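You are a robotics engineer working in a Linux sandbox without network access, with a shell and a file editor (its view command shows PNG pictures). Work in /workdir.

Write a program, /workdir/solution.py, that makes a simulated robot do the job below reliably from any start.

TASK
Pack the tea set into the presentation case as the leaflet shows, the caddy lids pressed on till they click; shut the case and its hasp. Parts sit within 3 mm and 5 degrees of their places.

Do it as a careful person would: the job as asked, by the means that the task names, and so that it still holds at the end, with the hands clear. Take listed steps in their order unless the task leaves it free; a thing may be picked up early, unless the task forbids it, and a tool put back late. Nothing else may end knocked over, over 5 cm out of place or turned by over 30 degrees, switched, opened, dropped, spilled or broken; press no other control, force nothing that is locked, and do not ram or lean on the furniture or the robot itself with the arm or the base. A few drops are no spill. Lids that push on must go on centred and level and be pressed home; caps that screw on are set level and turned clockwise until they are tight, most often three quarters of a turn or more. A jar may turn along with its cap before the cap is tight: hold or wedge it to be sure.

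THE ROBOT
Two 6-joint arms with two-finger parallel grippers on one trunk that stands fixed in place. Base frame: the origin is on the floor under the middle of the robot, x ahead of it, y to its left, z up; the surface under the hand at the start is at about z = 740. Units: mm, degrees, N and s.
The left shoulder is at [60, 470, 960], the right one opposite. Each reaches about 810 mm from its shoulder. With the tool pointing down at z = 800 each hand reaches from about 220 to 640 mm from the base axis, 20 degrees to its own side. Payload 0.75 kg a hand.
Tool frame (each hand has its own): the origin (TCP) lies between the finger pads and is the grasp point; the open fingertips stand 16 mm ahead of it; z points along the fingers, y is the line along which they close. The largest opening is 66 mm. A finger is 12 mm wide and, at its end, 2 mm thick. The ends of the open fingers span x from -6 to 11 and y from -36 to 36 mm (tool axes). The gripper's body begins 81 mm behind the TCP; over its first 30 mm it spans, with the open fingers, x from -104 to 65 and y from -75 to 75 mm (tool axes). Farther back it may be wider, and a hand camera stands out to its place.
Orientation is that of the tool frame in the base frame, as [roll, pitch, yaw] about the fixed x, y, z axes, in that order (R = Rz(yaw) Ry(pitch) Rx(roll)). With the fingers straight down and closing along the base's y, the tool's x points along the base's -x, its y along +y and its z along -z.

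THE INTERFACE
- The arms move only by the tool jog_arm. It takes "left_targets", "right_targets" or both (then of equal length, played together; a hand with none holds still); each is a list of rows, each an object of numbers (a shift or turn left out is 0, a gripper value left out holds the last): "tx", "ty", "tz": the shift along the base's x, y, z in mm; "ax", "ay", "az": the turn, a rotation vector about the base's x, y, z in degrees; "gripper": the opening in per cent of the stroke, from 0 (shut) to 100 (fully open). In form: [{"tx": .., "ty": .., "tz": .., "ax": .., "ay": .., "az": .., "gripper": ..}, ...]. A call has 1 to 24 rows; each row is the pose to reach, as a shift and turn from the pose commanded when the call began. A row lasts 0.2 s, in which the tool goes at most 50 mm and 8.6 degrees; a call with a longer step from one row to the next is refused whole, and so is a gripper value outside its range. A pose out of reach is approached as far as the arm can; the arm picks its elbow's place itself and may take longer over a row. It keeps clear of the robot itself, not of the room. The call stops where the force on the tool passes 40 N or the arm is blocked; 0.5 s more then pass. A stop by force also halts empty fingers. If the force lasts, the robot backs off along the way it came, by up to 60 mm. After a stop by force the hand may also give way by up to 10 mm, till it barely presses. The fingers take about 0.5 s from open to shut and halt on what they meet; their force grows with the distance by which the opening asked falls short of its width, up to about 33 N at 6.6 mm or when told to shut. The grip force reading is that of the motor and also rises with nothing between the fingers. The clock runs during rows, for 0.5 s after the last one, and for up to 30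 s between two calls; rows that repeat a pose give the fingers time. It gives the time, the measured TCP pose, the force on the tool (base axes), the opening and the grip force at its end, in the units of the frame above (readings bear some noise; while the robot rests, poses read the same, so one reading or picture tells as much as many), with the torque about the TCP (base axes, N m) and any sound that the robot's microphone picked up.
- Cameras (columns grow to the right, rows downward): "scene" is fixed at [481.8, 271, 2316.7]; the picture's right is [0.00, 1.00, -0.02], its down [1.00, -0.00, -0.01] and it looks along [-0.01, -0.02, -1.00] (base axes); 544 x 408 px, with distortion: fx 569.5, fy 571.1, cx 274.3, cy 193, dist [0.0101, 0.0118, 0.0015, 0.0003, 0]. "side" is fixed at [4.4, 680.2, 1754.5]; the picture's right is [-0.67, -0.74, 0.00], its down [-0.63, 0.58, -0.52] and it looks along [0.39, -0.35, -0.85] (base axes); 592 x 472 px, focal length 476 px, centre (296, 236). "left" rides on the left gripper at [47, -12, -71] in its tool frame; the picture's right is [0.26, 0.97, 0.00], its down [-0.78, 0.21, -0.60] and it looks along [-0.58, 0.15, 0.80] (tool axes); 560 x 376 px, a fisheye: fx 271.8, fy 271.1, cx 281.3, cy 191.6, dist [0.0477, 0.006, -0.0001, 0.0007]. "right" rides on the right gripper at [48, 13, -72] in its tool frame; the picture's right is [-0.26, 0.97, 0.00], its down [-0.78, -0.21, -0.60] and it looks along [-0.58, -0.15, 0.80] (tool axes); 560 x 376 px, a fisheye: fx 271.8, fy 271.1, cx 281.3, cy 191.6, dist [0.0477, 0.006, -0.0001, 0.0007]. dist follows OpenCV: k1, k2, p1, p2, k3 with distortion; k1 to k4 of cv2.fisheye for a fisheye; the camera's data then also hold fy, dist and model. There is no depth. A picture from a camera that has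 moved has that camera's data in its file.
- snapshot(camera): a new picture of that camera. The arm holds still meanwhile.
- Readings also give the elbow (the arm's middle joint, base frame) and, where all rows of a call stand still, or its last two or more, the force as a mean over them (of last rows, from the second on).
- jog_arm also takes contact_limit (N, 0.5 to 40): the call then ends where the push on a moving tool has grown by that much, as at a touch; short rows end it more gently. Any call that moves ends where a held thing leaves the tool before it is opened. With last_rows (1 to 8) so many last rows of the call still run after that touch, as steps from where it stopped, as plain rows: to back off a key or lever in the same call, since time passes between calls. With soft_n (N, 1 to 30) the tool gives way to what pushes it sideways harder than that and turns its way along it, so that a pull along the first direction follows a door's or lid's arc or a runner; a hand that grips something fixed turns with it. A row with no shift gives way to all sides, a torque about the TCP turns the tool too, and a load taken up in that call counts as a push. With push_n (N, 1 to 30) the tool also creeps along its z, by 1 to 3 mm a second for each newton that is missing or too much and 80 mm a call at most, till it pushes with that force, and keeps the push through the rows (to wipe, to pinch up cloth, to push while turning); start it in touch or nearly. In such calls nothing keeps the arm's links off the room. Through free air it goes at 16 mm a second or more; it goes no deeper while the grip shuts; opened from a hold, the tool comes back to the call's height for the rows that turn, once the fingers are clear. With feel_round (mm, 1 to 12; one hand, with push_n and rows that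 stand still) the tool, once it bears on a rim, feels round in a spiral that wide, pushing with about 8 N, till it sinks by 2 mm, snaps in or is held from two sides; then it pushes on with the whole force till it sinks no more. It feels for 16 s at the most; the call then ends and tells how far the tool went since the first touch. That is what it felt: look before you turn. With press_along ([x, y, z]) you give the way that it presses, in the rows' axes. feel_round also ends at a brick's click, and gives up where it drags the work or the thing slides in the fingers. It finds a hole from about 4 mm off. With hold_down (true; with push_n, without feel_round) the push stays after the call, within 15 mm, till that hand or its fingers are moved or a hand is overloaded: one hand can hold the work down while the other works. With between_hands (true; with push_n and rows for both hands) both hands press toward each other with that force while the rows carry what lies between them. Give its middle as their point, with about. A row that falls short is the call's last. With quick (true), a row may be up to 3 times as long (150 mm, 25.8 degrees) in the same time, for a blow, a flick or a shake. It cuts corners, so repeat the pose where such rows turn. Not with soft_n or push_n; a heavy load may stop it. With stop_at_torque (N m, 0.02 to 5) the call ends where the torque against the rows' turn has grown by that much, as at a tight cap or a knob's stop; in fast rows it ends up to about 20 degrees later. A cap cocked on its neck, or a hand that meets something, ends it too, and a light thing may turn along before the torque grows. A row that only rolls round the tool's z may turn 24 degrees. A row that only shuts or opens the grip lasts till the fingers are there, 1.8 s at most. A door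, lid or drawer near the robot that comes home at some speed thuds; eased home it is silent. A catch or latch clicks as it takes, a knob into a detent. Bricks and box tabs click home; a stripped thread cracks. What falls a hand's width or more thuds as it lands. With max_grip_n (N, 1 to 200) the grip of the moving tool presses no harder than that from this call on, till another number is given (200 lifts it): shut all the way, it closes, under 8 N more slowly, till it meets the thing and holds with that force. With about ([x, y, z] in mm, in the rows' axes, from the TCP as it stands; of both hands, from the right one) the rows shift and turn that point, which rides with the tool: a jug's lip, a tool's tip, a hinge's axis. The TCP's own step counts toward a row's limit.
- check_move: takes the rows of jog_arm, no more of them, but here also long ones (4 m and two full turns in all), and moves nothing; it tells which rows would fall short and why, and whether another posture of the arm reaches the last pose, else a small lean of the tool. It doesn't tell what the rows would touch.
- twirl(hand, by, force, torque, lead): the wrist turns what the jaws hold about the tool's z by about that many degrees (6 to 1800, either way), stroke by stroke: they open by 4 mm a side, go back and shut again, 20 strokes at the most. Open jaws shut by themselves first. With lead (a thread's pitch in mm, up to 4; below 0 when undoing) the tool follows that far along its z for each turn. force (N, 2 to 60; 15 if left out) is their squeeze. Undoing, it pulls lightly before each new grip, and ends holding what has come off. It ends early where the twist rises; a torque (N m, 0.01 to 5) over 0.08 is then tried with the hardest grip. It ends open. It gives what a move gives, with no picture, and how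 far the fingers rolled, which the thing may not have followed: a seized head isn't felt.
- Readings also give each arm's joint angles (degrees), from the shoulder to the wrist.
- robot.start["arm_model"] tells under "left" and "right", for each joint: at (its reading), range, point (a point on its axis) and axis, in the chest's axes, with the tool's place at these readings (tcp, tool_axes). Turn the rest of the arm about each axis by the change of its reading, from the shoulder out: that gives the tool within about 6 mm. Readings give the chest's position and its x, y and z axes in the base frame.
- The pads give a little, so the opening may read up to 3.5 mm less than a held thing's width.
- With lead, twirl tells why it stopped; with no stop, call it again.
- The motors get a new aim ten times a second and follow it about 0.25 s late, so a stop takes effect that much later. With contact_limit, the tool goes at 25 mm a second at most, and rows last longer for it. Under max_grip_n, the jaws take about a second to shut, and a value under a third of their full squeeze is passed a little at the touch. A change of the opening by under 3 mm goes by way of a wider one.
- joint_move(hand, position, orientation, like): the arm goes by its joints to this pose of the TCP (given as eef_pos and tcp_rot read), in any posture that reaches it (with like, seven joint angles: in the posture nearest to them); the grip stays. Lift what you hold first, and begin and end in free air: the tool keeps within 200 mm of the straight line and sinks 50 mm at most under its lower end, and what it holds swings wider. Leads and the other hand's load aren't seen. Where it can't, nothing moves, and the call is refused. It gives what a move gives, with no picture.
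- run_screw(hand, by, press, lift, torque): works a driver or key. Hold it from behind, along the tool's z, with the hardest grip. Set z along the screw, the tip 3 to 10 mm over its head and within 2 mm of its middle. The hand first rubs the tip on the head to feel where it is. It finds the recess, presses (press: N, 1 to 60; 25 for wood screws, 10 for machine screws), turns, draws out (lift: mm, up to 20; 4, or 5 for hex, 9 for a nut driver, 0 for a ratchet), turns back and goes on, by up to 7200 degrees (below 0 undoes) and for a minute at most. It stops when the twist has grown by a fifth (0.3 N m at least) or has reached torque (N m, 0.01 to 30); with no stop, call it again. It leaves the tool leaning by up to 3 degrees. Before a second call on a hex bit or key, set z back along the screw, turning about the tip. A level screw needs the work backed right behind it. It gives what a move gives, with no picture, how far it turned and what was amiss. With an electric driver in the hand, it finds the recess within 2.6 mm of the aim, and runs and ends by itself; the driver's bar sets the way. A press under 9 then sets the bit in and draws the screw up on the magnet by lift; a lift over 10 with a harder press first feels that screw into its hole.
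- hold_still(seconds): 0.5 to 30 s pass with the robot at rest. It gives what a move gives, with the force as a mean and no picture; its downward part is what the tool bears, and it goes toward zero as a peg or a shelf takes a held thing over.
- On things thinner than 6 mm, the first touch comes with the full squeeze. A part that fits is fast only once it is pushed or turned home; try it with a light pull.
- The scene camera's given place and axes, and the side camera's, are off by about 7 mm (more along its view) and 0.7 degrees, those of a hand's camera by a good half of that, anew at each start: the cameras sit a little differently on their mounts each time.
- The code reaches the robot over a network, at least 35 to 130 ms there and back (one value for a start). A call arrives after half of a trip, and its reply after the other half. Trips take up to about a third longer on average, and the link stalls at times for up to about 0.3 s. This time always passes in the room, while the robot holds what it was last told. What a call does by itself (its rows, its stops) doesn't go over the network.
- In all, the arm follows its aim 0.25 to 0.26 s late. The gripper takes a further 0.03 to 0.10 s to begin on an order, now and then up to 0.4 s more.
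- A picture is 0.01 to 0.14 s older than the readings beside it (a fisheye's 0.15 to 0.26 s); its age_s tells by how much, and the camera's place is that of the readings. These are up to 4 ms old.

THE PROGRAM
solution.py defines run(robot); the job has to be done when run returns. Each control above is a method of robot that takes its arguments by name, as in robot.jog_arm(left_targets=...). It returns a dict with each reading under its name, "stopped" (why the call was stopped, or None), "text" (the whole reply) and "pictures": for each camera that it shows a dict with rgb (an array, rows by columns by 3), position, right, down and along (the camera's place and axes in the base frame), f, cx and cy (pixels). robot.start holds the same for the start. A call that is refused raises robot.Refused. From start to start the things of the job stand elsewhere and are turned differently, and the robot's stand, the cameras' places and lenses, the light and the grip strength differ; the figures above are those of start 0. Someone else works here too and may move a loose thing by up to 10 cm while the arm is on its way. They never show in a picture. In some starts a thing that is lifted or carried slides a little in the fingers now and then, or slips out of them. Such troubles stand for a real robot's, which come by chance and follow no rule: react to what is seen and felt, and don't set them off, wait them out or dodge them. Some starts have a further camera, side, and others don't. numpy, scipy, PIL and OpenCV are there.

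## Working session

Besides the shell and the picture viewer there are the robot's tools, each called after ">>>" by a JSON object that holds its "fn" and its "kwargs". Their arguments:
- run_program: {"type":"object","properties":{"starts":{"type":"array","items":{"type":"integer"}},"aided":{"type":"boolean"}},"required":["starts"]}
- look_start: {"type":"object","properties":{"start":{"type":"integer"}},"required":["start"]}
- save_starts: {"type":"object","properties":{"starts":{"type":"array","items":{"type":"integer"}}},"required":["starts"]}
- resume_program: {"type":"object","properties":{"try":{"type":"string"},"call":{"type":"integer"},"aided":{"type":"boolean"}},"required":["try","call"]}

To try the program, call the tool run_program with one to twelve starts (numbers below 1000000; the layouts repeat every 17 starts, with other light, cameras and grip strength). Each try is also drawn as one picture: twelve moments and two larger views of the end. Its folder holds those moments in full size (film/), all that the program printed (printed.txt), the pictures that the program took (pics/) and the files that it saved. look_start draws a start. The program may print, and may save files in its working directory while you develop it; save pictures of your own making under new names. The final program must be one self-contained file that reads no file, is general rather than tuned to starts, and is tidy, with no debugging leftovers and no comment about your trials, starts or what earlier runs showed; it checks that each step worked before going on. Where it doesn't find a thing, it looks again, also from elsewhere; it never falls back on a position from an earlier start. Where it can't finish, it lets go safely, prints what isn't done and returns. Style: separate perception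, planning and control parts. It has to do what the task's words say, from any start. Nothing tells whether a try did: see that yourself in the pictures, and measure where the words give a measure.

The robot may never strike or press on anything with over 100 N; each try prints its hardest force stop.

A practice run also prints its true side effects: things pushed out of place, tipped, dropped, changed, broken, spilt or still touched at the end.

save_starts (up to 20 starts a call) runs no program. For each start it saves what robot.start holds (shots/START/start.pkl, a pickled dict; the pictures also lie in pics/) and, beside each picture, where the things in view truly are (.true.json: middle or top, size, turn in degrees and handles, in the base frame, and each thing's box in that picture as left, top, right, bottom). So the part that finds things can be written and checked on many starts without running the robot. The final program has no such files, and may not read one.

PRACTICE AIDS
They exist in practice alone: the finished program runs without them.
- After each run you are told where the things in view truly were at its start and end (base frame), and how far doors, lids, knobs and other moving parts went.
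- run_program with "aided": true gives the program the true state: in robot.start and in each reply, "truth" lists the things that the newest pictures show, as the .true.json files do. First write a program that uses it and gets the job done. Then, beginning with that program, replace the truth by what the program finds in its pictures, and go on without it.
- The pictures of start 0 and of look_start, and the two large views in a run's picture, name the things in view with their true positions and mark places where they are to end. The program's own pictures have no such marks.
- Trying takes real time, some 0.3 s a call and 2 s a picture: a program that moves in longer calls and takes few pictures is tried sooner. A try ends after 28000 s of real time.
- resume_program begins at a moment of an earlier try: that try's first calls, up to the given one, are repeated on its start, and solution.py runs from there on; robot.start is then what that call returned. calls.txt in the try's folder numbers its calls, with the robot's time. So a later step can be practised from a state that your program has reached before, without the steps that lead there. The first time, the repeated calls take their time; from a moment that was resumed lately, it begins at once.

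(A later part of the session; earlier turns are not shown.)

```bash
cd /workdir; cat src/g_calibration.py src/h_eyes.py src/i_world.py
```

```text
# ======================================================================
# Perception: a Kalman filter on the arms' errors, the cameras' mounts and the fixed landmarks
# ======================================================================

def small_poses(steps):
    """Poses of an array of shifts and rotation vectors."""
    T = np.zeros(steps.shape[:-1] + (4, 4))
    T[..., :3, :3] = Rotation.from_rotvec(steps[..., 3:].reshape(-1, 3), degrees=True).as_matrix().reshape(
        steps.shape[:-1] + (3, 3))
    T[..., :3, 3] = steps[..., :3]
    T[..., 3, 3] = 1.0
    return T


class Calibration:
    """Knows where the tools and cameras truly are, and the poses of the case and the boards."""

    JOINT_ERROR = [2.0, 2.0, 2.0, 3.0, 3.0, 3.0]
    SLACK = vec(0.15, 0.15, 0.15, 0.2, 0.2, 0.2)
    SLACK_TRAVEL = 25.0

    def __init__(self, start, linkages):
        self.linkages = linkages
        self.blocks, self.x, self.P = {}, np.zeros(0), np.zeros((0, 0))
        self.base, self.last_angles = {}, {}
        for side in SIDES:
            self.base[side] = inverse(read_pose(start, side)) @ camera_pose(start['pictures'][side])
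            self.last_angles[side] = linkages[side].angles(start)
            self._add((side, 'joints'), self.JOINT_ERROR)
            self._add((side, 'sag'), [0.5, 0.5, 0.5, 0.5])
            self._add((side, 'stand'), [1.0, 1.0, 3.0, 0.1, 0.1, 0.1])
            self._add((side, 'slack'), self.SLACK)
            self._add((side, 'mount'), [3.5, 3.5, 3.5, 0.3, 0.3, 0.3])
        self.base['scene'] = camera_pose(start['pictures']['scene'])
        self._add(('scene', 'mount'), [6.0, 6.0, 12.0, 0.6, 0.6, 0.6])

    def _add(self, name, sigmas):
        n, m = len(self.x), len(sigmas)
        self.blocks[name] = slice(n, n + m)
        self.x = np.r_[self.x, np.zeros(m)]
        self.P = np.pad(self.P, (0, m))
        self.P[n:, n:] = np.diag(np.square(sigmas))

    def _part(self, name, x=None):
        return (self.x if x is None else x)[..., self.blocks[name]]

    def loosen(self, name, sigmas):
        block = self.blocks[name]
        self.P[block, block] += np.diag(np.square(sigmas))

    def set_landmark(self, name, T, sigmas=(25.0, 25.0, 5.0)):
        if name not in self.blocks:
            self._add(name, sigmas)
        block = self.blocks[name]
        self.x[block] = T[0, 3], T[1, 3], heading(T[:3, 0])
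        self.P[block], self.P[:, block] = 0.0, 0.0
        self.loosen(name, sigmas)

    def landmark(self, name, x=None):
        v = self._part(name, x)
        zero = np.zeros(v.shape[:-1] + (1,))
        return small_poses(np.concatenate([v[..., :2], zero + TABLE_Z, zero, zero, v[..., 2:]], -1))

    def joint_errors(self, side, angles, x=None):
        errors = self._part((side, 'joints'), x) + self._part((side, 'slack'), x) + 0 * angles
        errors[..., 1:5] += self._part((side, 'sag'), x) * self.linkages[side].loads(angles)[..., 1:5]
        return errors

    def stand(self, side, x=None):
        shoulder = pose(self.linkages[side].shoulder)
        return shoulder @ small_poses(self._part((side, 'stand'), x)) @ inverse(shoulder)

    def tool(self, side, angles, x=None):
        """The tool's true pose at the angles that the motors read."""
        return self.stand(side, x) @ self.linkages[side].tool(angles + self.joint_errors(side, angles, x))

    def angles_for(self, side, T):
        """The angles that the motors have to read for the tool to be at T, and the reach to spare."""
        true, spare = self.linkages[side].solve(inverse(self.stand(side)) @ T)
        return true - self.joint_errors(side, true - self._part((side, 'joints'))), spare

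    def mount(self, name, x=None):
        return self.base[name] @ small_poses(self._part((name, 'mount'), x))

    def seat_camera(self, side, position):
        self.x[self.blocks[side, 'mount']][:3] = apply(inverse(self.base[side]), position)

    def state(self):
        return self.x.copy(), self.P.copy()

    def restore(self, state):
        self.x, self.P = (array.copy() for array in state)

    def forget_slack(self, side, keep):
        block = self.blocks[side, 'slack']
        self.x[block] *= keep
        self.P[block] *= keep
        self.P[:, block] *= keep
        self.loosen((side, 'slack'), self.SLACK * math.sqrt(1 - keep ** 2))

    def travel(self, side, angles):
        """The part of a joint's error that the model leaves out is forgotten as the arm moves."""
        self.forget_slack(side, 0.9 * math.exp(-norm(angles - self.last_angles[side]) / self.SLACK_TRAVEL))
        self.last_angles[side] = angles

    def _twists(self, place):
        """How a pose, given as a function of the state, shifts at the origin and turns with each state entry."""
        step = 1e-3
        T = place(np.vstack([self.x, self.x + step * np.eye(len(self.x))]))
        D = (T[1:] - T[0]) @ inverse(T[0]) / step
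        return np.c_[D[:, :3, 3], D[:, 2, 1], D[:, 0, 2], D[:, 1, 0]].T

    def doubt(self, view, camera, place, points):
        """The largest standard deviation, in pixels, of where the points show."""
        twists = self._twists(place) - self._twists(camera)
        shifts = twists[:3].T[:, None] + np.cross(twists[3:].T[:, None], points)
        J = (view.project(points + 1e-3 * shifts) - view.project(points)) / 1e-3
        return math.sqrt(np.einsum('ipc,ij,jpc->p', J, self.P, J, optimize=True).max())

    def explain_turn(self, camera, rotvec):
        """The likeliest state in which the camera is turned by so much."""
        J = self._twists(camera)[3:]
        return self.x + self.P @ J.T @ np.linalg.solve(J @ self.P @ J.T, np.radians(rotvec))

    def observe(self, view, camera, shapes, reaches, guess=None):
        """Updates the state from the edges in a view; gives how many of each shape's edges agree, and show.

        camera and each shape's place are functions of the state; shapes are (outline, place, hidden pixels).
        """
        prior, precision = self.x.copy(), np.linalg.inv(self.P)
        if guess is not None:
            self.x = guess
        camera_twists = self._twists(camera)
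        twists = [self._twists(place) - camera_twists for _, place, _ in shapes]
        view.place(camera(self.x))
        for reach in reaches:
            width = max(0.45, 0.22 * reach)
            found = []
            for outline, place, hidden in shapes:
                T = place(self.x)
                edges = outline(apply(inverse(T), view.eye))
                found.append((edges.point, view.match(edges.placed(T), reach, hidden)))
            for _ in range(3):
                information, pull, counts = precision.copy(), precision @ (prior - self.x), []
                for (_, place, _), (points, matches), twist in zip(shapes, found, twists):
                    A, b, agreeing = matches.normal_equations(view, apply(place(self.x), points), np.zeros(3), width)
                    information += twist.T @ A @ twist
                    pull += twist.T @ b
                    counts.append((agreeing, matches.visible.sum()))
                self.x = self.x + np.linalg.solve(information, pull)
                view.place(camera(self.x))
        self.P = np.linalg.inv(information)
        self.P = (self.P + self.P.T) / 2
        return counts

# ======================================================================
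# Perception: taking pictures, and keeping the calibration up to date with each
# ======================================================================

def cube_grid(reach, step):
    axis = np.arange(-reach, reach + 1e-6, step)
    return np.stack(np.meshgrid(axis, axis, axis), -1).reshape(-1, 3)


def paint(mask, view, polygon, steps=6):
    corners = np.concatenate([np.linspace(a, b, steps, endpoint=False)
                              for a, b in zip(polygon, np.roll(polygon, -1, 0))])
    cv2.fillPoly(mask, [np.round(np.clip(view.project(corners), -2000, 2000)).astype(np.int32)], 1)


def paint_hull(mask, view, points):
    pixels = view.project(points[apply(view.to_camera, points)[:, 2] > 5.0])
    if len(pixels) > 2:
        cv2.fillConvexPoly(mask, cv2.convexHull(np.round(np.clip(pixels, -2000, 2000)).astype(np.int32)), 1)


def grown(mask, pixels):
    return cv2.dilate(mask, np.ones((2 * pixels + 1,) * 2, np.uint8))


def finger_mask(view, tool, gap):
    mask = np.zeros_like(view.hidden)
    for sign in (1, -1):
        paint(mask, view, apply(tool, on_finger(FINGER_SILHOUETTE, sign, gap)))
    return grown(mask, 3)


def camera_seat(view, gap):
    """Where a hand's camera sits in the tool's frame, from a view of the fingers that is placed in that frame."""
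    shifts = cube_grid(15.0, 1.5)
    edges = finger_outline(gap)[::2]
    brightness = view.image @ np.float32(BRIGHTER)
    pixels, normals = view.project(edges.point + shifts[:, None]), view.trace(edges)[1]
    outer, inner = sample(brightness, pixels + 4 * normals), sample(brightness, pixels - 4 * normals)
    merit = np.mean(np.clip(np.log((outer + 10) / (inner + 10)), -0.5, 0.7) - np.clip(inner - 60, 0, 40) / 60, 1)
    fits = []
    for _ in range(4):
        shift = shifts[merit.argmax()]
        merit[np.linalg.norm(shifts - shift, axis=1) < 4] = -np.inf
        fits.append(refine(lambda eye: finger_outline(gap), [(view, view.hidden)], pose(shift),
                           spread(4, 4, 4, 0.05, 0.05, 0.05), (6, 4, 3, 2), pose()))
    return view.eye - max(fits, key=lambda fit: fit.agreeing).T[:3, 3]


def rough_turns(view, world):
    """The turns of the camera, about its own axes, that best lay the landmarks on their materials."""
    probes = []
    for name, T in world.landmarks().items():
        edges = world.landmark_outline(name, apply(inverse(T), view.eye))
        sides = [(-10.0, BOARD, True), (10.0, TABLE, True)]
        if name == 'case':
            edges, sides = edges[edges.change[:, 2] > 0.5], [(-8.0, LINING, True), (14.0, LINING, False)]
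        probes += [(p, label, there) for offset, label, there in sides
                   for p in apply(T, edges.point + offset * edges.outward)]
    points, labels, there = map(np.array, zip(*probes))
    turns = cube_grid(10.0, 2.0)
    pixels = view.lens.project(apply(view.to_camera, points) @ Rotation.from_rotvec(turns, degrees=True).as_matrix())
    seen = sample(np.where(view.hidden > 0, DARK, view.labels).astype(np.uint8), pixels, DARK, cv2.INTER_NEAREST)
    votes = np.sum(np.where((seen == labels) == there, 1.0, -1.0) * among(seen, (TABLE, BOARD, LINING, NAVY)), 1)
    for _ in range(4):
        best = turns[votes.argmax()]
        votes[np.linalg.norm(turns - best, axis=1) < 3.0] = -np.inf
        yield best

# ======================================================================
# Perception: what stands where
# ======================================================================

class Solid:
    """An obstacle: a distance function in the frame T, and points that enclose it."""

    def __init__(self, T, distance, points):
        self.to_own, self.distance = inverse(T), distance
        points = apply(T, points)
        self.low, self.high = points.min(0), points.max(0)


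def block(low, high, T=np.eye(4)):
    low, high = vec(*low), vec(*high)
    return Solid(T, lambda points: box_distance(points, low, high), box_points(low, high))


def leaning_board(corners):
    """The leaflet as an obstacle: it stands on the near side of its outline and leans back."""
    along = np.roll(corners, -1, 0) - corners
    normals = unit(np.cross(along, UP))
    normals *= np.sign(np.sum(normals * (corners - corners.mean(0)), 1))[:, None]
    normals[:, 2] = 0.3 * np.maximum(-normals[:, 0], 0.0)
    offsets = np.sum(normals * corners, 1) + 10.0
    return Solid(pose(), lambda points: np.max(points @ normals.T - offsets, -1),
                 np.vstack([corners - 20.0, corners + vec(20, 20, 320)]))


class World:
    """The case, the boards, the leaflet and the parts, as far as they have been seen."""

    def __init__(self, calibration):
        self.calibration = calibration
        self.board_names, self.leaflet, self.parts = [], None, []
        self.lid_angle = LID_OPEN
        self.middle = None

    @property
    def case(self):
        return self.calibration.landmark('case')

    @property
    def lid(self):
        return self.case @ lid_pose(self.lid_angle)

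    @property
    def boards(self):
        return [self.calibration.landmark(name) for name in self.board_names]

    def landmarks(self):
        return {name: self.calibration.landmark(name) for name in ['case'] + self.board_names}

    def behind_case(self, eye, points, margin=0.0):
        """Whether the lid, or for points beside it the case's lower half, stands in the line of sight."""
        return crosses_box(self.lid, LID_BOX, eye, points, margin) | (
            crosses_box(self.case, CASE_BOX, eye, points, margin) & ~self.over_case(points, 1.0))

    def landmark_outline(self, name, eye):
        """The edges of a landmark, in its own frame, that the case leaves in sight."""
        edges = (case_outline if name == 'case' else board_outline)(eye)
        T = self.calibration.landmark(name)
        return edges[~self.behind_case(apply(T, eye), apply(T, edges.point), 2.5)]

    def survey_from_above(self, view):
        """Finds the case, the boards and the leaflet afresh in an overhead view."""
        case, boards = spot_case(view, self.lid_angle), spot_boards(view)
        if case is None or len(boards) < 2:
            return False
        self.board_names = ['left board', 'right board']
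        for name, T in zip(['case'] + self.board_names, [case] + boards):
            self.calibration.set_landmark(name, T)
        self.leaflet = spot_leaflet(view)
        self.middle = (boards[0][:3, 3] + boards[1][:3, 3]) / 2
        return True

    def in_work_area(self, points):
        offset = points - self.middle
        inside = (offset[..., 0] > -213) & (offset[..., 0] < 400) & (offset[..., 1] > -595) & (offset[..., 1] < 575)
        if self.leaflet is not None:
            inside &= leaning_board(self.leaflet).distance(points) > 0
        return inside

    def over_case(self, points, margin=0.0):
        return np.all(np.abs(apply(inverse(self.case), points)[..., :2]) < CASE_HALF + margin, -1)

    def ground(self, points):
        """The height of what lies under the points: the table, a board or the case's insert."""
        height = np.full(np.shape(points)[:-1], TABLE_Z)
        for T in self.boards:
            height[np.all(np.abs(apply(inverse(T), points)[..., :2]) < BOARD_HALF, -1)] += BOARD_THICK
        return np.where(self.over_case(points), TABLE_Z + INSERT_TOP, height)

    def dropped(self, shape, T):
        """The pose at which the shape, lowered straight, meets the ground."""
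        points = apply(T, shape.body)
        return shifted(T, UP * np.max(self.ground(points) - points[:, 2]))

    def follow_case(self, before):
        """Packed parts go along with the case, whose pose was as given."""
        for part in self.parts:
            if part.place:
                part.T = self.case @ inverse(before) @ part.T

    def packed(self, place):
        return next((part for part in self.parts if part.place is place), None)

    def beneath(self, place):
        """The packed parts on which the one at this place stands."""
        return [self.packed(place.base)] + self.beneath(place.base) if place and place.base else []

    def missing(self):
        """The shape of each part of the set that has not been found."""
        return [shape for shape, count in TEA_SET.items()
                for _ in range(count - sum(part.shape is shape for part in self.parts))]

    def case_hulls(self):
        return [apply(self.case, box_points(*CASE_BOX, 6)), apply(self.lid, box_points(*LID_BOX, 6))]

    def covers(self):
        """Convex things that may hide the landmarks."""
        return [hull for part in self.parts for hull in part.hulls()]

    def case_solids(self):
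        return [Solid(self.case, case_distance, box_points(*CASE_BOX)),
                Solid(self.lid, lid_distance, np.vstack([box_points(*LID_BOX), box_points(*HASP_BOX)]))]

    def grounds(self):
        """What parts stand on: the table, the boards and the case's lower half."""
        return [block((self.middle[0] - 225, -1500, 0), (1500, 1500, TABLE_Z)), self.case_solids()[0]] + [
            Solid(T, board_distance, box_points(vec(*-BOARD_HALF, 0), vec(*BOARD_HALF, BOARD_THICK))) for T in self.boards]

    def furniture(self):
        """The robot's stand, the wall shelf and the linen at the table's right end, and the leaflet."""
        x, y = self.middle[:2]
        solids = [block((-300, -700, 0), (200, 700, 885)), block((x - 305, -1500, 1240), (1500, y - 690, 2000)),
                  block((x - 200, -1500, 0), (1500, y - 600, TABLE_Z + 35))]
        return solids + ([] if self.leaflet is None else [leaning_board(self.leaflet)])

    def obstacles(self, but=()):
        return self.furniture() + self.case_solids()[1:] + [
            Solid(part.T, part.shape.distance, np.vstack(part.shape.hulls)) for part in self.parts if part not in but]

    def solids(self, but=()):
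        return self.grounds() + self.obstacles(but)

    def hidden_at(self, view, point, but=()):
        """The pixels in which something may hide a part at the point."""
        mask = np.zeros_like(view.hidden)
        case, lid = self.case_hulls()
        if not self.over_case(point, 10.0):
            ahead = point + np.linspace(0, 1, 40)[:, None] * (view.eye - point)
            for solid, hull in zip(self.case_solids(), (case, lid)):
                if solid.distance(apply(solid.to_own, ahead)).min() < 30.0 and self.behind(view, point, solid):
                    paint_hull(mask, view, hull)
        sight = unit(point - view.eye)
        for part in self.parts:
            offset = part.middle - point
            if part not in but and offset @ sight < -5.0 and norm(np.cross(offset, sight)) < 100.0:
                for hull in part.hulls():
                    paint_hull(mask, view, hull)
        return grown(mask, 2) | view.hidden

    @staticmethod
    def behind(view, point, solid):
        """Whether the way from the point to the camera leads toward the solid."""
        here, nearer = solid.distance(apply(solid.to_own, [point, point + 20.0 * unit(view.eye - point)]))
        return nearer < here + 3.0
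```

```bash
cd /workdir; cat src/j_eyes.py src/j_find.py src/j_track.py
```

```text
class Eyes:
    """Takes pictures, and places their cameras by the edges of the case and the boards."""

    def __init__(self, robot, world):
        self.robot, self.world, self.calibration = robot, world, world.calibration
        pictures = robot.start['pictures']
        self.gains = {camera: white_balance(pictures[camera]) for camera in ('scene',) + SIDES}
        self.blank = {side: self._seat(side, pictures[side], robot.start[side + '_finger_gap']) for side in SIDES}

    def _seat(self, side, picture, gap):
        """Finds the camera's place on the hand; gives a view that knows how far each pixel is from being hidden."""
        calibration = self.calibration
        view = View(picture, calibration.mount(side))
        calibration.seat_camera(side, camera_seat(view, gap))
        calibration.observe(view, lambda x: calibration.mount(side, x),
                            [(lambda eye: finger_outline(gap), lambda x: small_poses(0 * x[..., :6]), view.hidden)], (2, 2))
        free = np.pad(1 - (view.hidden | finger_mask(view, pose(), FULL_GAP)), 1)
        view.inset = cv2.distanceTransform(free, cv2.DIST_L2, 3)[1:-1, 1:-1]
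        return view

    def _place(self, name):
        return lambda x: self.calibration.landmark(name, x)

    def _shapes(self, names, hidden):
        return [(lambda eye, name=name: self.world.landmark_outline(name, eye), self._place(name), hidden)
                for name in names]

    def overhead(self, picture=None):
        picture = picture or self.robot.snapshot(camera='scene')['pictures']['scene']
        return View(picture, self.calibration.mount('scene'), self.gains['scene'])

    def find_landmarks(self):
        """Finds the case and the boards afresh from above; gives the view."""
        view = self.overhead()
        if not self.world.survey_from_above(view):
            raise Trouble('the case or a board is not in sight')
        self.calibration.observe(view, lambda x: self.calibration.mount('scene', x),
                                 self._shapes(self.world.landmarks(), view.hidden), (4, 3, 2, 2))
        return view

    def look(self, arm):
        """A view from the arm's camera; it also tells how the part in the hand sits there."""
        calibration, side = self.calibration, arm.side
        picture = self.robot.snapshot(camera=side)['pictures'][side]
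        arm.angles = arm.linkage.solve(camera_pose(picture) @ inverse(calibration.base[side]))[0]
        view = View(picture, arm.pose @ calibration.mount(side), self.gains[side])
        view.side, view.angles = side, arm.angles
        view.hidden |= finger_mask(view, arm.pose, arm.gap)
        if arm.load:
            seen = see_in_hand(view, arm.pose, arm.load.shape, arm.hold)
            arm.load.merit = seen.merit
            arm.carry(arm.load, inverse(arm.pose) @ seen.T)
        case = self.world.case
        self.locate(view)
        self.world.follow_case(case)
        arm.carry(arm.load, arm.hold)
        return view

    def locate(self, view):
        """Places a hand's view by the landmarks and learns from it, unless they are not where they should be.

        Afterwards view.astray names the landmarks that were not, and view.anchor is the case's pose.
        """
        calibration, world = self.calibration, self.world

        def camera(x):
            return calibration.tool(view.side, view.angles, x) @ calibration.mount(view.side, x)

        view.place(camera(calibration.x))
        covered = np.zeros_like(view.hidden)
        for points in world.covers():
            paint_hull(covered, view, points)
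        covered = grown(covered, 4) | view.hidden
        names, doubt = [], 0.0
        for name, T in world.landmarks().items():
            points = apply(T, world.landmark_outline(name, apply(inverse(T), view.eye)).point)
            points = points[sample(covered, view.project(points), 1, cv2.INTER_NEAREST) == 0]
            if len(points) >= 6:
                names.append(name)
                doubt = max(doubt, calibration.doubt(view, camera, self._place(name), points[::4]))
        guesses = [None] if names else []
        if doubt > 12.0:
            guesses = [calibration.explain_turn(camera, view.T[:3, :3] @ rotvec)
                       for rotvec in rough_turns(view, world)] + guesses
        reaches = [reach for reach in (20, 14, 10, 7) if reach < 3 * doubt] + [5, 3, 2, 2]
        view.astray, view.support, before = [], {}, calibration.state()
        for guess in guesses:
            view.support = dict(zip(names, calibration.observe(view, camera, self._shapes(names, covered), reaches, guess)))
            view.astray = [name for name, (agreeing, visible) in view.support.items() if agreeing < 0.5 * visible - 8]
            if not view.astray:
                break
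            calibration.restore(before)
            view.place(camera(calibration.x))
        view.anchor = world.case

    def relocate(self, view):
        """Places an earlier view anew, by what has been learnt since."""
        before = self.calibration.state()
        self.calibration.forget_slack(view.side, 0.0)
        self.locate(view)
        self.calibration.restore(before)
        view.place(self.world.case @ inverse(view.anchor) @ view.T)

# ======================================================================
# Perception: finding the parts in several views
# ======================================================================

SHAPES_OF_MATERIAL = [((BROWN,), 0.5, (SAUCER,)), ((RED, RUST), 0.01, (RED_CADDY, RED_LID)),
                      ((GREEN, OLIVE), 0.01, (GREEN_CADDY, GREEN_LID)),
                      ((GREY, DARK), 0.5, (CUP, TEAPOT, PITCHER, INFUSER, SIEVE, POT_LID))]
SURE = 0.7
SLIDING = spread(2, 2, 0.02, 0.01, 0.01, 0.01)
LYING_FLAT, LYING_TILTED = spread(8, 8, 0.05, 0.02, 0.02, 10), spread(8, 8, 2, 6, 6, 10)


class Footprints:
    """What some views show just above the ground, in the cells of a grid."""
    cell = 3.0

    def __init__(self, world, views, low, high):
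        self.world, self.views = world, views
        grid = np.stack(np.meshgrid(*(np.arange(a, b, self.cell) for a, b in zip(low, high)), [0.0], indexing='ij'), -1)
        self.shape, self.points = grid.shape[:2], grid.reshape(-1, 3)
        self.points[:, 2] = world.ground(self.points) + 7.0
        self.open = world.in_work_area(self.points)
        self.pixels = [view.project(self.points) for view in views]
        self.labels = np.array([sample(view.labels, uv, DARK, cv2.INTER_NEAREST) for view, uv in zip(views, self.pixels)])
        distances = np.array([np.linalg.norm(self.points - view.eye, axis=1) for view in views])
        self.weights = np.float32(np.clip(330.0 / distances, 0, 1) ** 2 * (distances < 520.0))
        for view, weights in zip(views, self.weights):
            weights *= view.shows(self.points) & ~world.behind_case(view.eye, self.points, 4.0)
        self.inside_case = world.over_case(self.points, 4.0)
        clutter = np.uint8(~self.open | ~self.bare() & (self.weights.sum(0) > 0)).reshape(self.shape)
        wide = cv2.morphologyEx(np.pad(clutter, 40, 'edge'), cv2.MORPH_OPEN, cv2.getStructuringElement(cv2.MORPH_ELLIPSE, (39, 39)))
        self.open &= wide[40:-40, 40:-40].ravel() == 0
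        for part in world.parts:
            self.explain(part)

    def explain(self, part):
        """Leaves out the pixels that show this part."""
        for view, pixels, weights in zip(self.views, self.pixels, self.weights):
            mask = np.zeros_like(view.hidden)
            for hull in part.hulls():
                paint_hull(mask, view, hull)
            if mask.any():
                weights *= sample(grown(mask, 2), pixels, 0, cv2.INTER_NEAREST) == 0

    def share(self, kinds, cells=slice(None)):
        return np.sum(self.weights[:, cells] * among(self.labels[:, cells], kinds), 0)

    def bare(self):
        share = np.where(self.inside_case, self.share((LINING, BAMBOO, NAVY, BOARD, DARK)), self.share((TABLE, BOARD, BAMBOO)))
        return share > 0.3 * self.weights.sum(0)

    def spots(self):
        """Gives the middles of unexplained patches, the widest first, each with the shapes that its colours allow."""
        while True:
            total = self.weights.sum(0)
            taken = np.uint8(self.open & (total > 0.2) & ~self.bare()).reshape(self.shape)
            width = cv2.distanceTransform(np.pad(taken, 1), cv2.DIST_L2, 5)[1:-1, 1:-1] * self.cell
            if width.max() < 8.5:
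                return
            spot = self.points[cv2.GaussianBlur(width, (0, 0), 1.0).argmax()]
            away = np.linalg.norm((self.points - spot)[:, :2], axis=1)
            near = (away < 25.0) & (taken.ravel() > 0)
            self.open &= away > max(width.max(), 15.0)
            yield spot, [shape for kinds, least, shapes in SHAPES_OF_MATERIAL for shape in shapes
                         if self.share(kinds, near).sum() > least * total[near].sum()]

    def scoop(self):
        """The rough pose of the longish patch that is yellower than the boards, or None."""
        yellow = np.zeros(len(self.points))
        for view, pixels, labels, weights in zip(self.views, self.pixels, self.labels, self.weights):
            level = np.log(sample(view.image, pixels) + 3)
            yellow += weights * (level[:, 1] - level[:, 2]) * among(labels, (BOARD, BAMBOO, LINING))
        yellow = yellow / (self.weights.sum(0) + 1e-3) + 0.07 * (self.points[:, 2] < TABLE_Z + 10.0)
        yellow = np.float32(np.clip(yellow - 0.33, 0, 0.12) / 0.12 * (self.open & ~self.inside_case)).reshape(self.shape)
        offsets = self.cell * np.moveaxis(np.indices((49, 49)) - 24.0, 0, -1)
        best = (0.35, None)
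        for yaw in range(0, 180, 5):
            beyond = np.max(np.abs(offsets @ turn_z(yaw)[:2, :2]) - vec(SCOOP.half_length, SCOOP.radius), -1)
            inner, outer = beyond < 0, (beyond > 3) & (beyond < 12)
            merit = cv2.filter2D(yellow, -1, np.float32(inner / inner.sum() - outer / outer.sum()),
                                 borderType=cv2.BORDER_CONSTANT)
            if merit.max() > best[0]:
                best = (merit.max(), pose(self.points[merit.argmax()] - 7.0 * UP, turn_z(yaw)))
        return best[1]


def best_sights(world, views, spot, count, but=()):
    """The views that show the spot best, each with the pixels in which something may hide it."""
    around = spot + 25.0 * np.vstack([np.eye(3), -np.eye(3)[:2], 2 * UP])
    merits = [np.mean(view.shows(around) & ~world.behind_case(view.eye, around)) ** 2 * view.scale_at(spot)
              for view in views]
    return [(views[i], world.hidden_at(views[i], spot + 10.0 * UP, but))
            for i in np.argsort(merits)[::-1][:count] if merits[i] > 0.55 * max(merits)]


def resting_poses(world, shape, spot):
    """Ways in which the shape may rest with its middle over the spot, each with the information that it holds."""
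    ring = Edges.circle(spot, 30.0, ANY_CHANGE, 24)
    levels = world.ground(ring.point)
    yaws = [0] if shape.round else range(0, 360, 15)

    def over_spot(R):
        return pose(spot - R @ shape.middle, R)

    for level in np.unique(levels):
        for tilt in shape.tilts:
            for yaw in range(0, 360, 30) if tilt % 180 else yaws:
                T = over_spot(turn_z(yaw) @ turn([0, tilt, 0]))
                yield shifted(T, UP * (level - apply(T, shape.body)[:, 2].min())), LYING_TILTED if tilt % 180 else LYING_FLAT
    if np.ptp(levels):
        downhill = unit((levels.mean() - levels) @ ring.outward)
        for tilt in (12, 25):
            for yaw in yaws:
                R = turn(np.cross(UP, downhill) * tilt) @ turn_z(yaw)
                yield world.dropped(shape, over_spot(R)), LYING_TILTED


def scoop_rests(world, T):
    """Ways in which the scoop may rest about the pose T: level, or with one end on something higher."""
    level = pose(T[:3, 3], turn_z(heading(T[:3, 0])))
    poses = [world.dropped(SCOOP, level @ pose(R=turn([0, pitch, 0]))) for pitch in np.arange(-12, 12.1, 0.5)]
    lowest = min(poses, key=lambda T: T[2, 3])
    prior = LYING_FLAT if lowest[2, 2] > 0.9999 else spread(8, 8, 0.3, 0.5, 0.5, 10)
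    return [(shifted(lowest, lowest[:3, 1] * side), prior) for side in (0.0, 2.5, -2.5)]


def contrast(shape, T, sights, shifts):
    """For each shift of the shape, roughly the share of its edges that the pictures have."""
    gain, count = np.zeros(len(shifts)), 8.0
    middle = apply(T, shape.middle)
    for view, hidden in sights:
        edges = shape.outline(apply(inverse(T), view.eye))[::2].placed(T)
        uv, normals = view.trace(edges)
        uv = uv + (view.project(middle + shifts) - view.project(middle))[:, None]
        seen = sample(hidden, uv, 1, cv2.INTER_NEAREST) == 0
        step = normals * max(1.5, 1.8 * view.scale_at(middle))
        inner, outer = np.log(sample(view.image, np.stack([uv - step, uv + step])) + 10)
        sharp = np.clip(strength(outer - inner, edges.change) / 0.3, -0.5, 1.0)
        within = np.maximum(view.holds(uv - step, edges.inside), sharp * (edges.inside >= MIRROR))
        gain += np.sum(seen * np.where(edges.inside > 0, within - view.holds(uv + step, edges.inside), sharp), 1)
        count = count + seen.sum(1)
    return gain / count


def merit_of(shape, T, sights):
    """The share of the shape's edges that the pictures have, where each view may be a little off."""
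    fits = [refine(shape.outline, [sight], T, SLIDING, (3, 2)) for sight in sights]
    return sum(fit.agreeing for fit in fits) / (sum(fit.visible for fit in fits) + 10.0)


def best_rest(shape, starts, sights):
    """The part that results from the most promising of some (pose, information) to start from."""
    parts = []
    for T, prior in starts:
        reaches = (7, 5, 4, 3, 2) if sights[0][0].scale_at(T[:3, 3]) > 1.3 else (4, 3, 2)
        T = refine(shape.outline, sights, T, prior, reaches).T
        parts.append(Part(shape, T, merit_of(shape, T, sights) + 0.04 * (T[2, 2] > 0.999)))
    return max(parts, key=lambda part: part.merit)


def identify(world, sights, spot, shapes):
    """For each shape that may lie at the spot, the part that best explains the views."""
    slant = np.mean([(view.eye - spot) / (view.eye - spot)[2] for view, _ in sights], 0) - UP
    grid = cube_grid(45.0, 2.5)
    grid = grid[grid[:, 2] == 0]
    parts, best_rough = {}, 0.0
    for upright in (True, False):
        guesses = {shape: [] for shape in shapes}
        for shape in shapes:
            reach = slant * 0.45 * shape.height
            along = np.clip(grid @ reach / (reach @ reach + 1e-6), -1, 1)
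            shifts = grid[np.linalg.norm(grid - along[:, None] * reach, axis=1) < 13.0]
            for T, prior in resting_poses(world, shape, spot + 0.9 * reach):
                if upright == (T[2, 2] > 0.999):
                    merits = contrast(shape, T, sights[:3], shifts)
                    guesses[shape].append((merits.max(), shifted(T, shifts[merits.argmax()]), prior))
                    best_rough = max(best_rough, merits.max())
        for shape in shapes:
            starts = [guess[1:] for guess in sorted(guesses[shape], key=lambda guess: -guess[0])[:4]
                      if guess[0] > max(best_rough - 0.22, 0.2)]
            if starts:
                if not shape.round:
                    starts[2:] = [(T @ pose(R=turn_z(180)), prior) for T, prior in starts[:2]]
                part = best_rest(shape, starts, sights)
                parts[shape] = max(part, parts.get(shape, part), key=lambda part: part.merit)
        if any(part.merit > SURE + 0.06 for part in parts.values()):
            break
    return parts


def find_parts(world, views, low, high):
    """The parts that the set still lacks, as far as the views show them between two corners; and doubtful spots."""
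    footprints = Footprints(world, views, low, high)
    missing, spots = world.missing(), []
    for spot, shapes in footprints.spots():
        parts = identify(world, best_sights(world, views, spot, 4), spot, [shape for shape in shapes if shape in missing])
        spots.append((spot, parts))
        best = max(parts.values(), key=lambda part: part.merit, default=None)
        if best and best.merit > 0.45:
            footprints.explain(best)
    merits = np.array([[parts[shape].merit if shape in parts else 0.0 for shape in missing] for _, parts in spots])
    found, doubtful = [], dict(enumerate(spot for spot, _ in spots))
    for i, k in zip(*linear_sum_assignment(merits.reshape(len(spots), len(missing)), maximize=True)):
        if merits[i, k] > 0.45:
            part = spots[i][1][missing[k]]
            found.append(part)
            if part.merit > max([SURE] + [other.merit + 0.04 for other in spots[i][1].values() if other is not part]):
                del doubtful[i]
    T = footprints.scoop() if SCOOP in missing else None
    if T is not None:
        found.append(best_rest(SCOOP, scoop_rests(world, T), best_sights(world, views, T[:3, 3], 3)))
    return found, list(doubtful.values())


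# ======================================================================
# Perception: a known part in one close view
# ======================================================================

def disc(reach, step):
    """Level shifts up to the reach."""
    axis = np.arange(-(reach // step), reach // step + 1) * step
    shifts = np.stack(np.meshgrid(axis, axis, [0.0]), -1).reshape(-1, 3)
    return shifts[np.linalg.norm(shifts, axis=1) <= reach]


class Sunk:
    """A shape as it shows when it stands so deep in something."""

    def __init__(self, shape, depth):
        self.shape, self.depth, self.middle = shape, depth, shape.middle

    def outline(self, eye):
        edges = self.shape.outline(eye)
        return edges[edges.point[:, 2] > self.depth]


def see_again(world, view, part, reach=14.0):
    """The part as the view shows it, within reach of where it was and resting as it did."""
    shape, shifts = part.shape, disc(reach, 1.5)
    sights = [(view, world.hidden_at(view, part.middle, [part]))]
    turns = [0.0] if shape.round and abs(part.T[2, 2]) > 0.9 else [0.0, -9.0, 9.0]
    prior = spread(8, 8, 0.7, 0.02, 0.02, 10) if abs(part.T[2, 2]) > 0.9999 else LYING_TILTED
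    starts = []
    for angle in turns:
        T = turned_about(part.T, part.middle, turn_z(angle))
        starts.append((shifted(T, shifts[contrast(shape, T, sights, shifts).argmax()]), prior))
    return best_rest(shape, starts, sights)


def see_packed(world, view, part, place):
    """The part as the view shows it at or near its place."""
    sights = [(view, world.hidden_at(view, apply(part.T, UP * part.shape.height), [part] + world.beneath(place)))]
    shape = Sunk(part.shape, place.entry + 1.0)
    seen = best_rest(shape, [(shifted(part.T, UP * lift), spread(4, 4, 3, 5, 5, 6)) for lift in (0.0, place.entry)], sights)
    return Part(part.shape, seen.T, seen.merit)


def see_in_hand(view, tool, shape, hold):
    """The part as the view shows it between the fingers; hold is the pose that it should have in the tool's frame."""
    T, sights = tool @ hold, [(view, view.hidden)]
    pad = apply(tool, [PAD_X, 0.0, shape.grip[1]])
    at_pad = np.kron(np.eye(2), tool[:3, :3].T)
    at_pad[:3, 3:] = tool[:3, :3].T @ np.radians(np.cross(np.eye(3), pad - T[:3, 3])).T
    prior = at_pad.T @ spread(4, 0.6, 4, 2.5, 8, 3) @ at_pad
    best = Part(shape, T)
    shifts = disc(10.0, 1.5)[:, [0, 2, 1]] @ tool[:3, :3].T
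    for angle in (0.0, -10.0, 10.0, -22.0, 22.0):
        start = turned_about(T, pad, turn(angle * tool[:3, 1]))
        start = shifted(start, shifts[contrast(shape, start, sights, shifts).argmax()])
        fit = refine(shape.outline, sights, start, prior, (9, 6, 4, 3, 2), T)
        if fit.support > best.merit + 0.03:
            best = Part(shape, fit.T, fit.support)
        if best.merit > SURE:
            break
    return best
```

```bash
cd /workdir; cat src/k_plan.py src/l_grasp.py src/l_places.py
```

```text
# ======================================================================
# Planning: room for the arm, routes and viewpoints
# ======================================================================

FULL_GAP = 66.0
FAR = 40.0


class Trouble(Exception):
    """A step did not work out."""


def between(a, b, shift_step, turn_step):
    """Poses on the straight way from a to b, without a."""
    d = difference(b, a)
    count = max(1, math.ceil(max(norm(d[:3]) / shift_step, norm(d[3:]) / turn_step)))
    return [moved(a, d * i / count) for i in range(1, count + 1)]


def room_of(points, radii, solids):
    """For each row of balls, the least distance to the solids, up to FAR."""
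    room = np.full(points.shape[:-1], FAR)
    radii = np.broadcast_to(radii, room.shape)
    reach = FAR + radii.max()
    low, high = points.min(1) - reach, points.max(1) + reach
    for solid in solids:
        near = np.flatnonzero(np.all((low < solid.high) & (high > solid.low), 1))
        if len(near):
            room[near] = np.minimum(room[near], solid.distance(apply(solid.to_own, points[near])) - radii[near])
    return room.min(1)


def arm_room(linkage, poses, balls, solids):
    """The room that the arm, and the balls that ride with its tool, have at each pose; far below 0 out of reach."""
    poses = np.reshape(poses, (-1, 4, 4))
    angles, spare = linkage.solve(poses)
    room = np.full(len(poses), -1000.0)
    within = spare > 0
    if within.any():
        elbow, wrist = linkage.frames(angles[within])[:2]
        links = elbow[:, None] + np.linspace(0, 0.85, 6)[:, None] * (wrist - elbow)[:, None]
        hand = balls[:, :3] @ np.swapaxes(poses[within, :3, :3], 1, 2) + poses[within, None, :3, 3]
        room[within] = np.minimum(room_of(links, 45.0, solids), room_of(hand, balls[:, 3], solids))
    return room


def swing(linkage, a, b):
    """Poses from a to b, without a, as the joints turn evenly."""
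    begin, end = linkage.solve(np.array([a, b]))[0]
    count = max(1, math.ceil(max(norm(a[:3, 3] - b[:3, 3]) / 25.0, np.abs(end - begin).max() / 6.0)))
    return list(linkage.tool(np.linspace(begin, end, count + 1)[1:]))


def raised(linkage, T, level, pull):
    """The pose lifted to the level and drawn toward the shoulder, by more where it would be out of reach."""
    inward = -bearing(linkage.azimuth(T[:3, 3]))
    for more in range(0, 200, 15):
        via = shifted(T, UP * max(level - T[2, 3], 0.0) + inward * (pull + more))
        if linkage.solve(via)[1] > 0.5:
            return via
    return T


def plan_route(linkage, start, goal, balls, solids, margin=12.0):
    """The lowest way between two poses that keeps the margin, or as much of it as its ends allow; or None."""
    end_room = arm_room(linkage, [start, goal], balls, solids)
    if end_room[1] < -100:
        return None
    end_room[0] = max(end_room[0], -100)
    lowest = min(start[2, 3], goal[2, 3])
    options = [(lift, pulls) for lift in (0, 20, 45, 70, 100, 140, 190, 250, 310)
               for pulls in ((0, 0), (70, 70), (0, 110), (110, 0), (160, 160))]
    for lift, pulls in sorted(options, key=lambda option: option[0] + 0.6 * sum(option[1])):
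        first, second = (raised(linkage, T, lowest + lift, pull) if lift or pull else T
                         for T, pull in zip((start, goal), pulls))
        legs = [between(start, first, 15.0, 6.0), swing(linkage, first, second), between(second, goal, 15.0, 6.0)]
        poses = np.array([T for leg in legs for T in leg])
        from_ends = np.array([np.linalg.norm(poses[:, :3, 3] - T[:3, 3], axis=1) for T in (start, goal)])
        needed = np.minimum(margin, np.min(end_room[:, None] + 0.15 * from_ends, 0) - 1.0)
        room = arm_room(linkage, poses, balls, solids)
        if end_room[0] <= -100:
            room[from_ends[0] < 20.0] = FAR
        if np.all(room > np.maximum(needed, -50.0)):
            return [first] * (2 if first is not start else 0) + legs[1] + [second, goal] * (second is not goal)
    return None


def sight_quality(world, blank, cameras, points):
    """How well each camera pose shows each point (0 to 1); blank is a view that tells which pixels are hidden."""
    eyes = cameras[:, :3, 3]
    offsets = points - eyes[:, None]
    distance = np.linalg.norm(offsets, axis=-1)
    free = sample(blank.inset, blank.lens.project(offsets @ cameras[:, :3, :3]), 0.0)
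    quality = np.clip(free * distance / blank.lens.f[0] / 35.0, 0, 1) * np.clip(330.0 / distance, 0, 1) ** 2
    quality *= np.clip((-offsets[..., 2] / distance - 0.5) / 0.2, 0, 1)
    return quality * ~world.behind_case(eyes, points)


def viewpoints(linkage, heights):
    """Poses of the tool from which its camera looks down at the table."""
    poses = [pose(linkage.shoulder * vec(1, 1, 0) + distance * bearing(azimuth) + height * UP,
                  tool_axes(azimuth, lean, roll))
             for distance, lean in ((240, -8), (310, 0), (380, 0), (450, 0), (520, 5), (590, 15))
             for azimuth in range(-75, 76, 10) for height in heights for roll in (0, -55, 55)]
    return np.array([T for T in poses if T[0, 3] > 220])

# ======================================================================
# Planning: grasps, and the legs by which a part gets to its place
# ======================================================================

HOVER, OPEN_PLAY, RELEASE_PLAY = 62.0, 14.0, 7.0


def opening(shape, play):
    return min(shape.width + play, FULL_GAP)


def ring_grasps(shape, leans):
    """The tool's poses in the part's frame, by lean and by azimuth; the fingers close across the part's axis."""
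    height, depth = shape.grip
    pad = pose(-vec(PAD_X, 0.0, depth))
    return np.array([[pose([x, 0.0, height], tool_axes(azimuth, lean)) @ pad for x, azimuth in shape.holds] for lean in leans])


def lean_of(poses):
    return np.degrees(np.arccos(np.clip(-poses[..., 2, 2], -1, 1)))


def backed_off(poses, distance):
    """The poses drawn back along their axes; those that lean much are righted on the way, to keep the wrist bent."""
    righting = np.maximum(lean_of(poses) - 42.0, 0.0)[..., None] * min(distance / HOVER, 1.0)
    turns = small_poses(np.concatenate([0 * poses[..., :3, 2], unit(np.cross(UP, poses[..., :3, 2])) * righting], -1))
    righted = turns @ poses
    righted[..., :3, 3] = poses[..., :3, 3] - distance * righted[..., :3, 2]
    return righted


def facing(shape, T, linkage):
    """The same pose, but a round part is turned about its axis to face the way it leans, or away from the shoulder."""
    if not shape.round:
        return T
    way = -UP if 0.98 > abs(T[2, 2]) else bearing(linkage.azimuth(T[:3, 3]))
    return T @ pose(R=turn_z(heading(way @ T[:3, :3])))


def pose_risks(linkage, poses, gap, ground, others, dip):
    """How risky each pose is for taking or leaving a part, coming along the tool's axis; inf where it will not do.

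    The fingers may reach so far (dip) into the ground.
    """
    shape, poses = poses.shape[:-2], poses.reshape(-1, 4, 4)
    angles, spare = linkage.solve(poses)
    lean = lean_of(poses)
    keep = np.flatnonzero((spare > 1.0) & (lean < 63.0))
    balls = hand_balls(gap)
    tips = balls[:, 2] > 10.0
    depth, room = np.zeros(len(poses)), np.full(len(poses), FAR)
    depth[keep] = np.minimum(arm_room(linkage, poses[keep], balls[tips], ground), 0.0)
    keep = keep[depth[keep] > -dip]
    for distance, solids, where in ((dip, ground, ~tips), (0.0, others, slice(None)), (18.0, others, slice(None)),
                                    (40.0, others, slice(None)), (HOVER, ground + others, slice(None))):
        if len(keep):
            clear = arm_room(linkage, backed_off(poses[keep], distance), balls[where], solids)
            room[keep] = np.minimum(room[keep], clear + 8.0 * (solids is ground))
            keep = keep[clear > (0.0 if solids is ground else 1.5)]
    merits = (np.minimum(room, 12.0) + 1.5 * depth - 0.12 * lean - 0.002 * lean ** 2 + 0.25 * np.minimum(spare, 22.0)
              - 0.012 * np.abs(angles[:, 5]))
    risks = np.full(len(poses), np.inf)
    risks[keep] = np.exp(-merits[keep] / 6.0)
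    return risks.reshape(shape)


class Target:
    """Where a part is to be set down: on the ground, or at its place in the case."""

    def __init__(self, T, place=None):
        self.T, self.place = T, place
        self.entry = place.entry if place else 0.0

    def poses(self, shape, linkage):
        """The target's pose, in each of the turns about the upright that will do."""
        turns = [0.0, 180.0] if shape is SCOOP else [0.0]
        if shape.round and self.T[2, 2] > 0.5:
            turns = np.arange(0, 360, 15.0) + linkage.azimuth(self.T[:3, 3]) - heading(self.T[:3, 0])
        return np.array([turned_about(self.T, self.T[:3, 3], turn_z(angle)) for angle in turns])


class Leg:
    """One carry: the arm, its grasp, and where the part is set down."""

    def __init__(self, risk, arm, grasp, target):
        self.risk, self.arm, self.grasp, self.target = risk, arm, grasp, target


def safest(legs):
    return min((leg for leg in legs if leg), key=lambda leg: leg.risk, default=None)


class LegPlanner:
    """Finds carries for one part among the others."""

    def __init__(self, rig, part):
        self.rig, self.world, self.part, self.shape = rig, rig.world, part, part.shape
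        self.ground = rig.world.grounds()
        self.others = {arm: rig.world.obstacles([part]) + [rig.parked_hand(rig.other(arm))] for arm in rig.arms}
        self.leans = np.arange(-100, 101, 10) if part.tilt > 35 else np.r_[-55:-44:5, -40:41:10, 45:56:5]
        self.grasps = ring_grasps(self.shape, self.leans)
        self.known = {}

    def pick_risks(self, arm, T):
        key = arm, T.tobytes()
            poses = facing(self.shape, T, arm.linkage) @ self.grasps
            self.known[key] = pose_risks(arm.linkage, poses, opening(self.shape, OPEN_PLAY), self.ground, self.others[arm], 1.0)

    def place_risks(self, arm, target, grasps):
        """Risks and poses of the tool, for each of the target's turns and each grasp."""
        poses = target.poses(self.shape, arm.linkage)[:, None] @ grasps
        others = [solid for solid in self.others[arm] if solid.distance(apply(solid.to_own, target.T[:3, 3])) > 1.0]
        return pose_risks(arm.linkage, poses, opening(self.shape, RELEASE_PLAY), self.ground, others, 5.0), poses

    def arrival_risks(self, arm, target):
        """For each grasp, the risk of the best way to set the part down."""
        key = arm, target
            alike = self.shape.round and target.T[2, 2] > 0.999
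            grasps = self.grasps[:, :1] if alike else self.grasps
            risks = self.place_risks(arm, target, grasps.reshape(-1, 4, 4))[0].min(0).reshape(grasps.shape[:2])
            self.known[key] = risks * (2.0 if target.place else 1.0)

    def leg(self, T, target):
        """The best single carry from the pose T to the target, or None."""
        legs = []
        for arm in self.rig.arms:
            if max(arm.linkage.distance(T[:3, 3]), arm.linkage.distance(target.T[:3, 3])) < 775.0:
                risks = self.pick_risks(arm, T)
                if np.isfinite(risks).any():
                    risks = risks + self.arrival_risks(arm, target) + 0.002 * np.abs(self.leans)[:, None] * (T[2, 2] > 0.8)
                if np.isfinite(risks).any():
                    grasp = facing(self.shape, T, arm.linkage) @ self.grasps[np.unravel_index(risks.argmin(), risks.shape)]
                    legs.append(Leg(risks.min() + 0.04 * self.rig.is_parked(arm), arm, inverse(T) @ grasp, target))
        return safest(legs)

    def free_spots(self, cost, count, keep_out=None):
        """Level spots with room around them, the cheapest first and some way apart."""
        world, radius = self.world, self.shape.span
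        points = world.middle + np.stack(np.meshgrid(np.arange(-176, 260, 8.0), np.arange(-520, 520, 12.0), [0.0]), -1).reshape(-1, 3)
        points[:, 2] = world.ground(points)
        ring = Edges.circle(np.zeros(3), radius + 4.0, ANY_CHANGE, 8).point
        around = points[:, None] + ring
        level = np.all(world.ground(around) == points[:, 2:], 1) & world.in_work_area(around).all(1)
        points = points[level & ~world.over_case(points)]
        column = points[:, None] + UP * vec(6, 20, 40, 70)[:, None]
        room = room_of(column, radius, world.obstacles([self.part]) + world.case_solids())
        costs = cost(points) - 2.0 * np.minimum(room, 30.0)
        costs[room < 8.0] = np.inf
        if keep_out is not None:
            costs[keep_out(points, radius)] = np.inf
        spots = []
        while len(spots) < count and np.isfinite(costs.min()):
            spots.append(points[costs.argmin()])
            costs[np.linalg.norm(points - spots[-1], axis=1) < 55.0] = np.inf
        return spots

    def rests(self, spot, tilt, azimuth):
        """Targets on the ground at the spot, with the part tilted by so much, in the turns that differ."""
        turns = [0.0] if self.shape.round and tilt < 45 else np.arange(0, 180 if self.shape is SCOOP else 360, 45.0)
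        for yaw in turns:
            T = pose(spot, turn_z(azimuth + yaw) @ turn([0.0, tilt, 0.0]))
            if tilt > 45:
                T = shifted(T, (spot - apply(T, self.shape.middle)) * vec(1, 1, 0))
            yield Target(self.world.dropped(self.shape, T))

    def by_way_of(self, relay, target):
        """The first of two legs, with the risk of both."""
        second = self.leg(relay.T, target)
        first = second and self.leg(self.part.T, relay)
        return first and Leg(first.risk + second.risk + 0.25, first.arm, first.grasp, relay)

    def nearest_linkage(self, T):
        return min((arm.linkage for arm in self.rig.arms), key=lambda linkage: linkage.distance(T[:3, 3]))

    def plan(self, target):
        """The first leg of the best way to the target: straight there, or by way of a free spot."""
        best = self.leg(self.part.T, target)
        ends = [self.nearest_linkage(T).shoulder for T in (self.part.T, target.T)]

        def stretch(points):
            return np.max([np.abs(np.linalg.norm((points - end)[:, :2], axis=1) - 400.0) for end in ends], 0)

        if not best or best.risk > 0.9:
            for number, spot in enumerate(self.free_spots(stretch, 6)):
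                best = safest([best] + [self.by_way_of(relay, target) for relay in self.rests(spot, 0.0, 0.0)])
                if best and best.risk < 1.0 + number:
                    break
        return best or self.fetch()

    def fetch(self, keep_out=None):
        """A leg that takes the part to where its arm works best: upright if that can be, else lying handily."""
        T, linkage = self.part.T, self.nearest_linkage(self.part.T)
        spots = self.free_spots(lambda points: np.abs(np.linalg.norm((points - linkage.shoulder)[:, :2], axis=1) - 420.0)
                                + 0.2 * np.linalg.norm(points - T[:3, 3], axis=1), 5, keep_out)
        tipped = [18.0] + [tilt for tilt in self.shape.tilts if tilt % 180] if self.part.tilt > 35 else []
        for tilt in [0.0] + tipped:
            best = None
            for spot in spots:
                righted = next(self.rests(spot, 18.0, 0.0))
                best = safest([best] + [self.by_way_of(rest, righted) if tilt > 45 else self.leg(T, rest)
                                        for rest in self.rests(spot, tilt, linkage.azimuth(spot))])
                if best and best.risk < 0.5:
                    break
            if best:
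                return best
        raise Trouble('no way is found to take the %s' % self.shape.name)

# ======================================================================
# Planning: the places of the parts, in the leaflet's order
# ======================================================================

class Place:
    """Where a part belongs: over a well, its foot at a height, having passed a rim at another (case's frame)."""

    def __init__(self, name, shape, well, foot, rim, base=None):
        self.name, self.shape, self.base = name, shape, base
        self.T = pose([*WELLS[well][:2], foot] if well else [0.0, np.mean(SCOOP_SLOT), foot])
        self.entry = rim - foot


def in_well(name, shape):
    return Place(name, shape, name, INSERT_TOP - WELLS[name][3], INSERT_TOP)


def on_top(name, shape, base, entry):
    rim = base.T[2, 3] + base.shape.height
    return Place(name, shape, base.name, rim - entry, rim, base)


def leaflet_places():
    teapot, pitcher = in_well('teapot', TEAPOT), in_well('pitcher', PITCHER)
    infuser = on_top('infuser', INFUSER, teapot, 31.0)
    pot_lid = Place('teapot lid', POT_LID, 'teapot', infuser.T[2, 3] + INFUSER.height - 7.0,
                    infuser.T[2, 3] + INFUSER.height, infuser)
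    caddies = [in_well('red caddy', RED_CADDY), in_well('green caddy', GREEN_CADDY)]
    saucers = [in_well('saucer %d' % number, SAUCER) for number in (1, 2, 3, 4)]
    return ([teapot, pitcher, infuser, on_top('sieve', SIEVE, pitcher, 8.0), pot_lid] + caddies
            + [on_top(shape.name, shape, caddy, 12.5) for shape, caddy in zip((RED_LID, GREEN_LID), caddies)] + saucers
            + [on_top('cup' + saucer.name[-2:], CUP, saucer, 9.0) for saucer in saucers]
            + [Place('scoop', SCOOP, None, INSERT_TOP - SCOOP_SLOT_DEPTH, INSERT_TOP)])


PLACES = leaflet_places()
```

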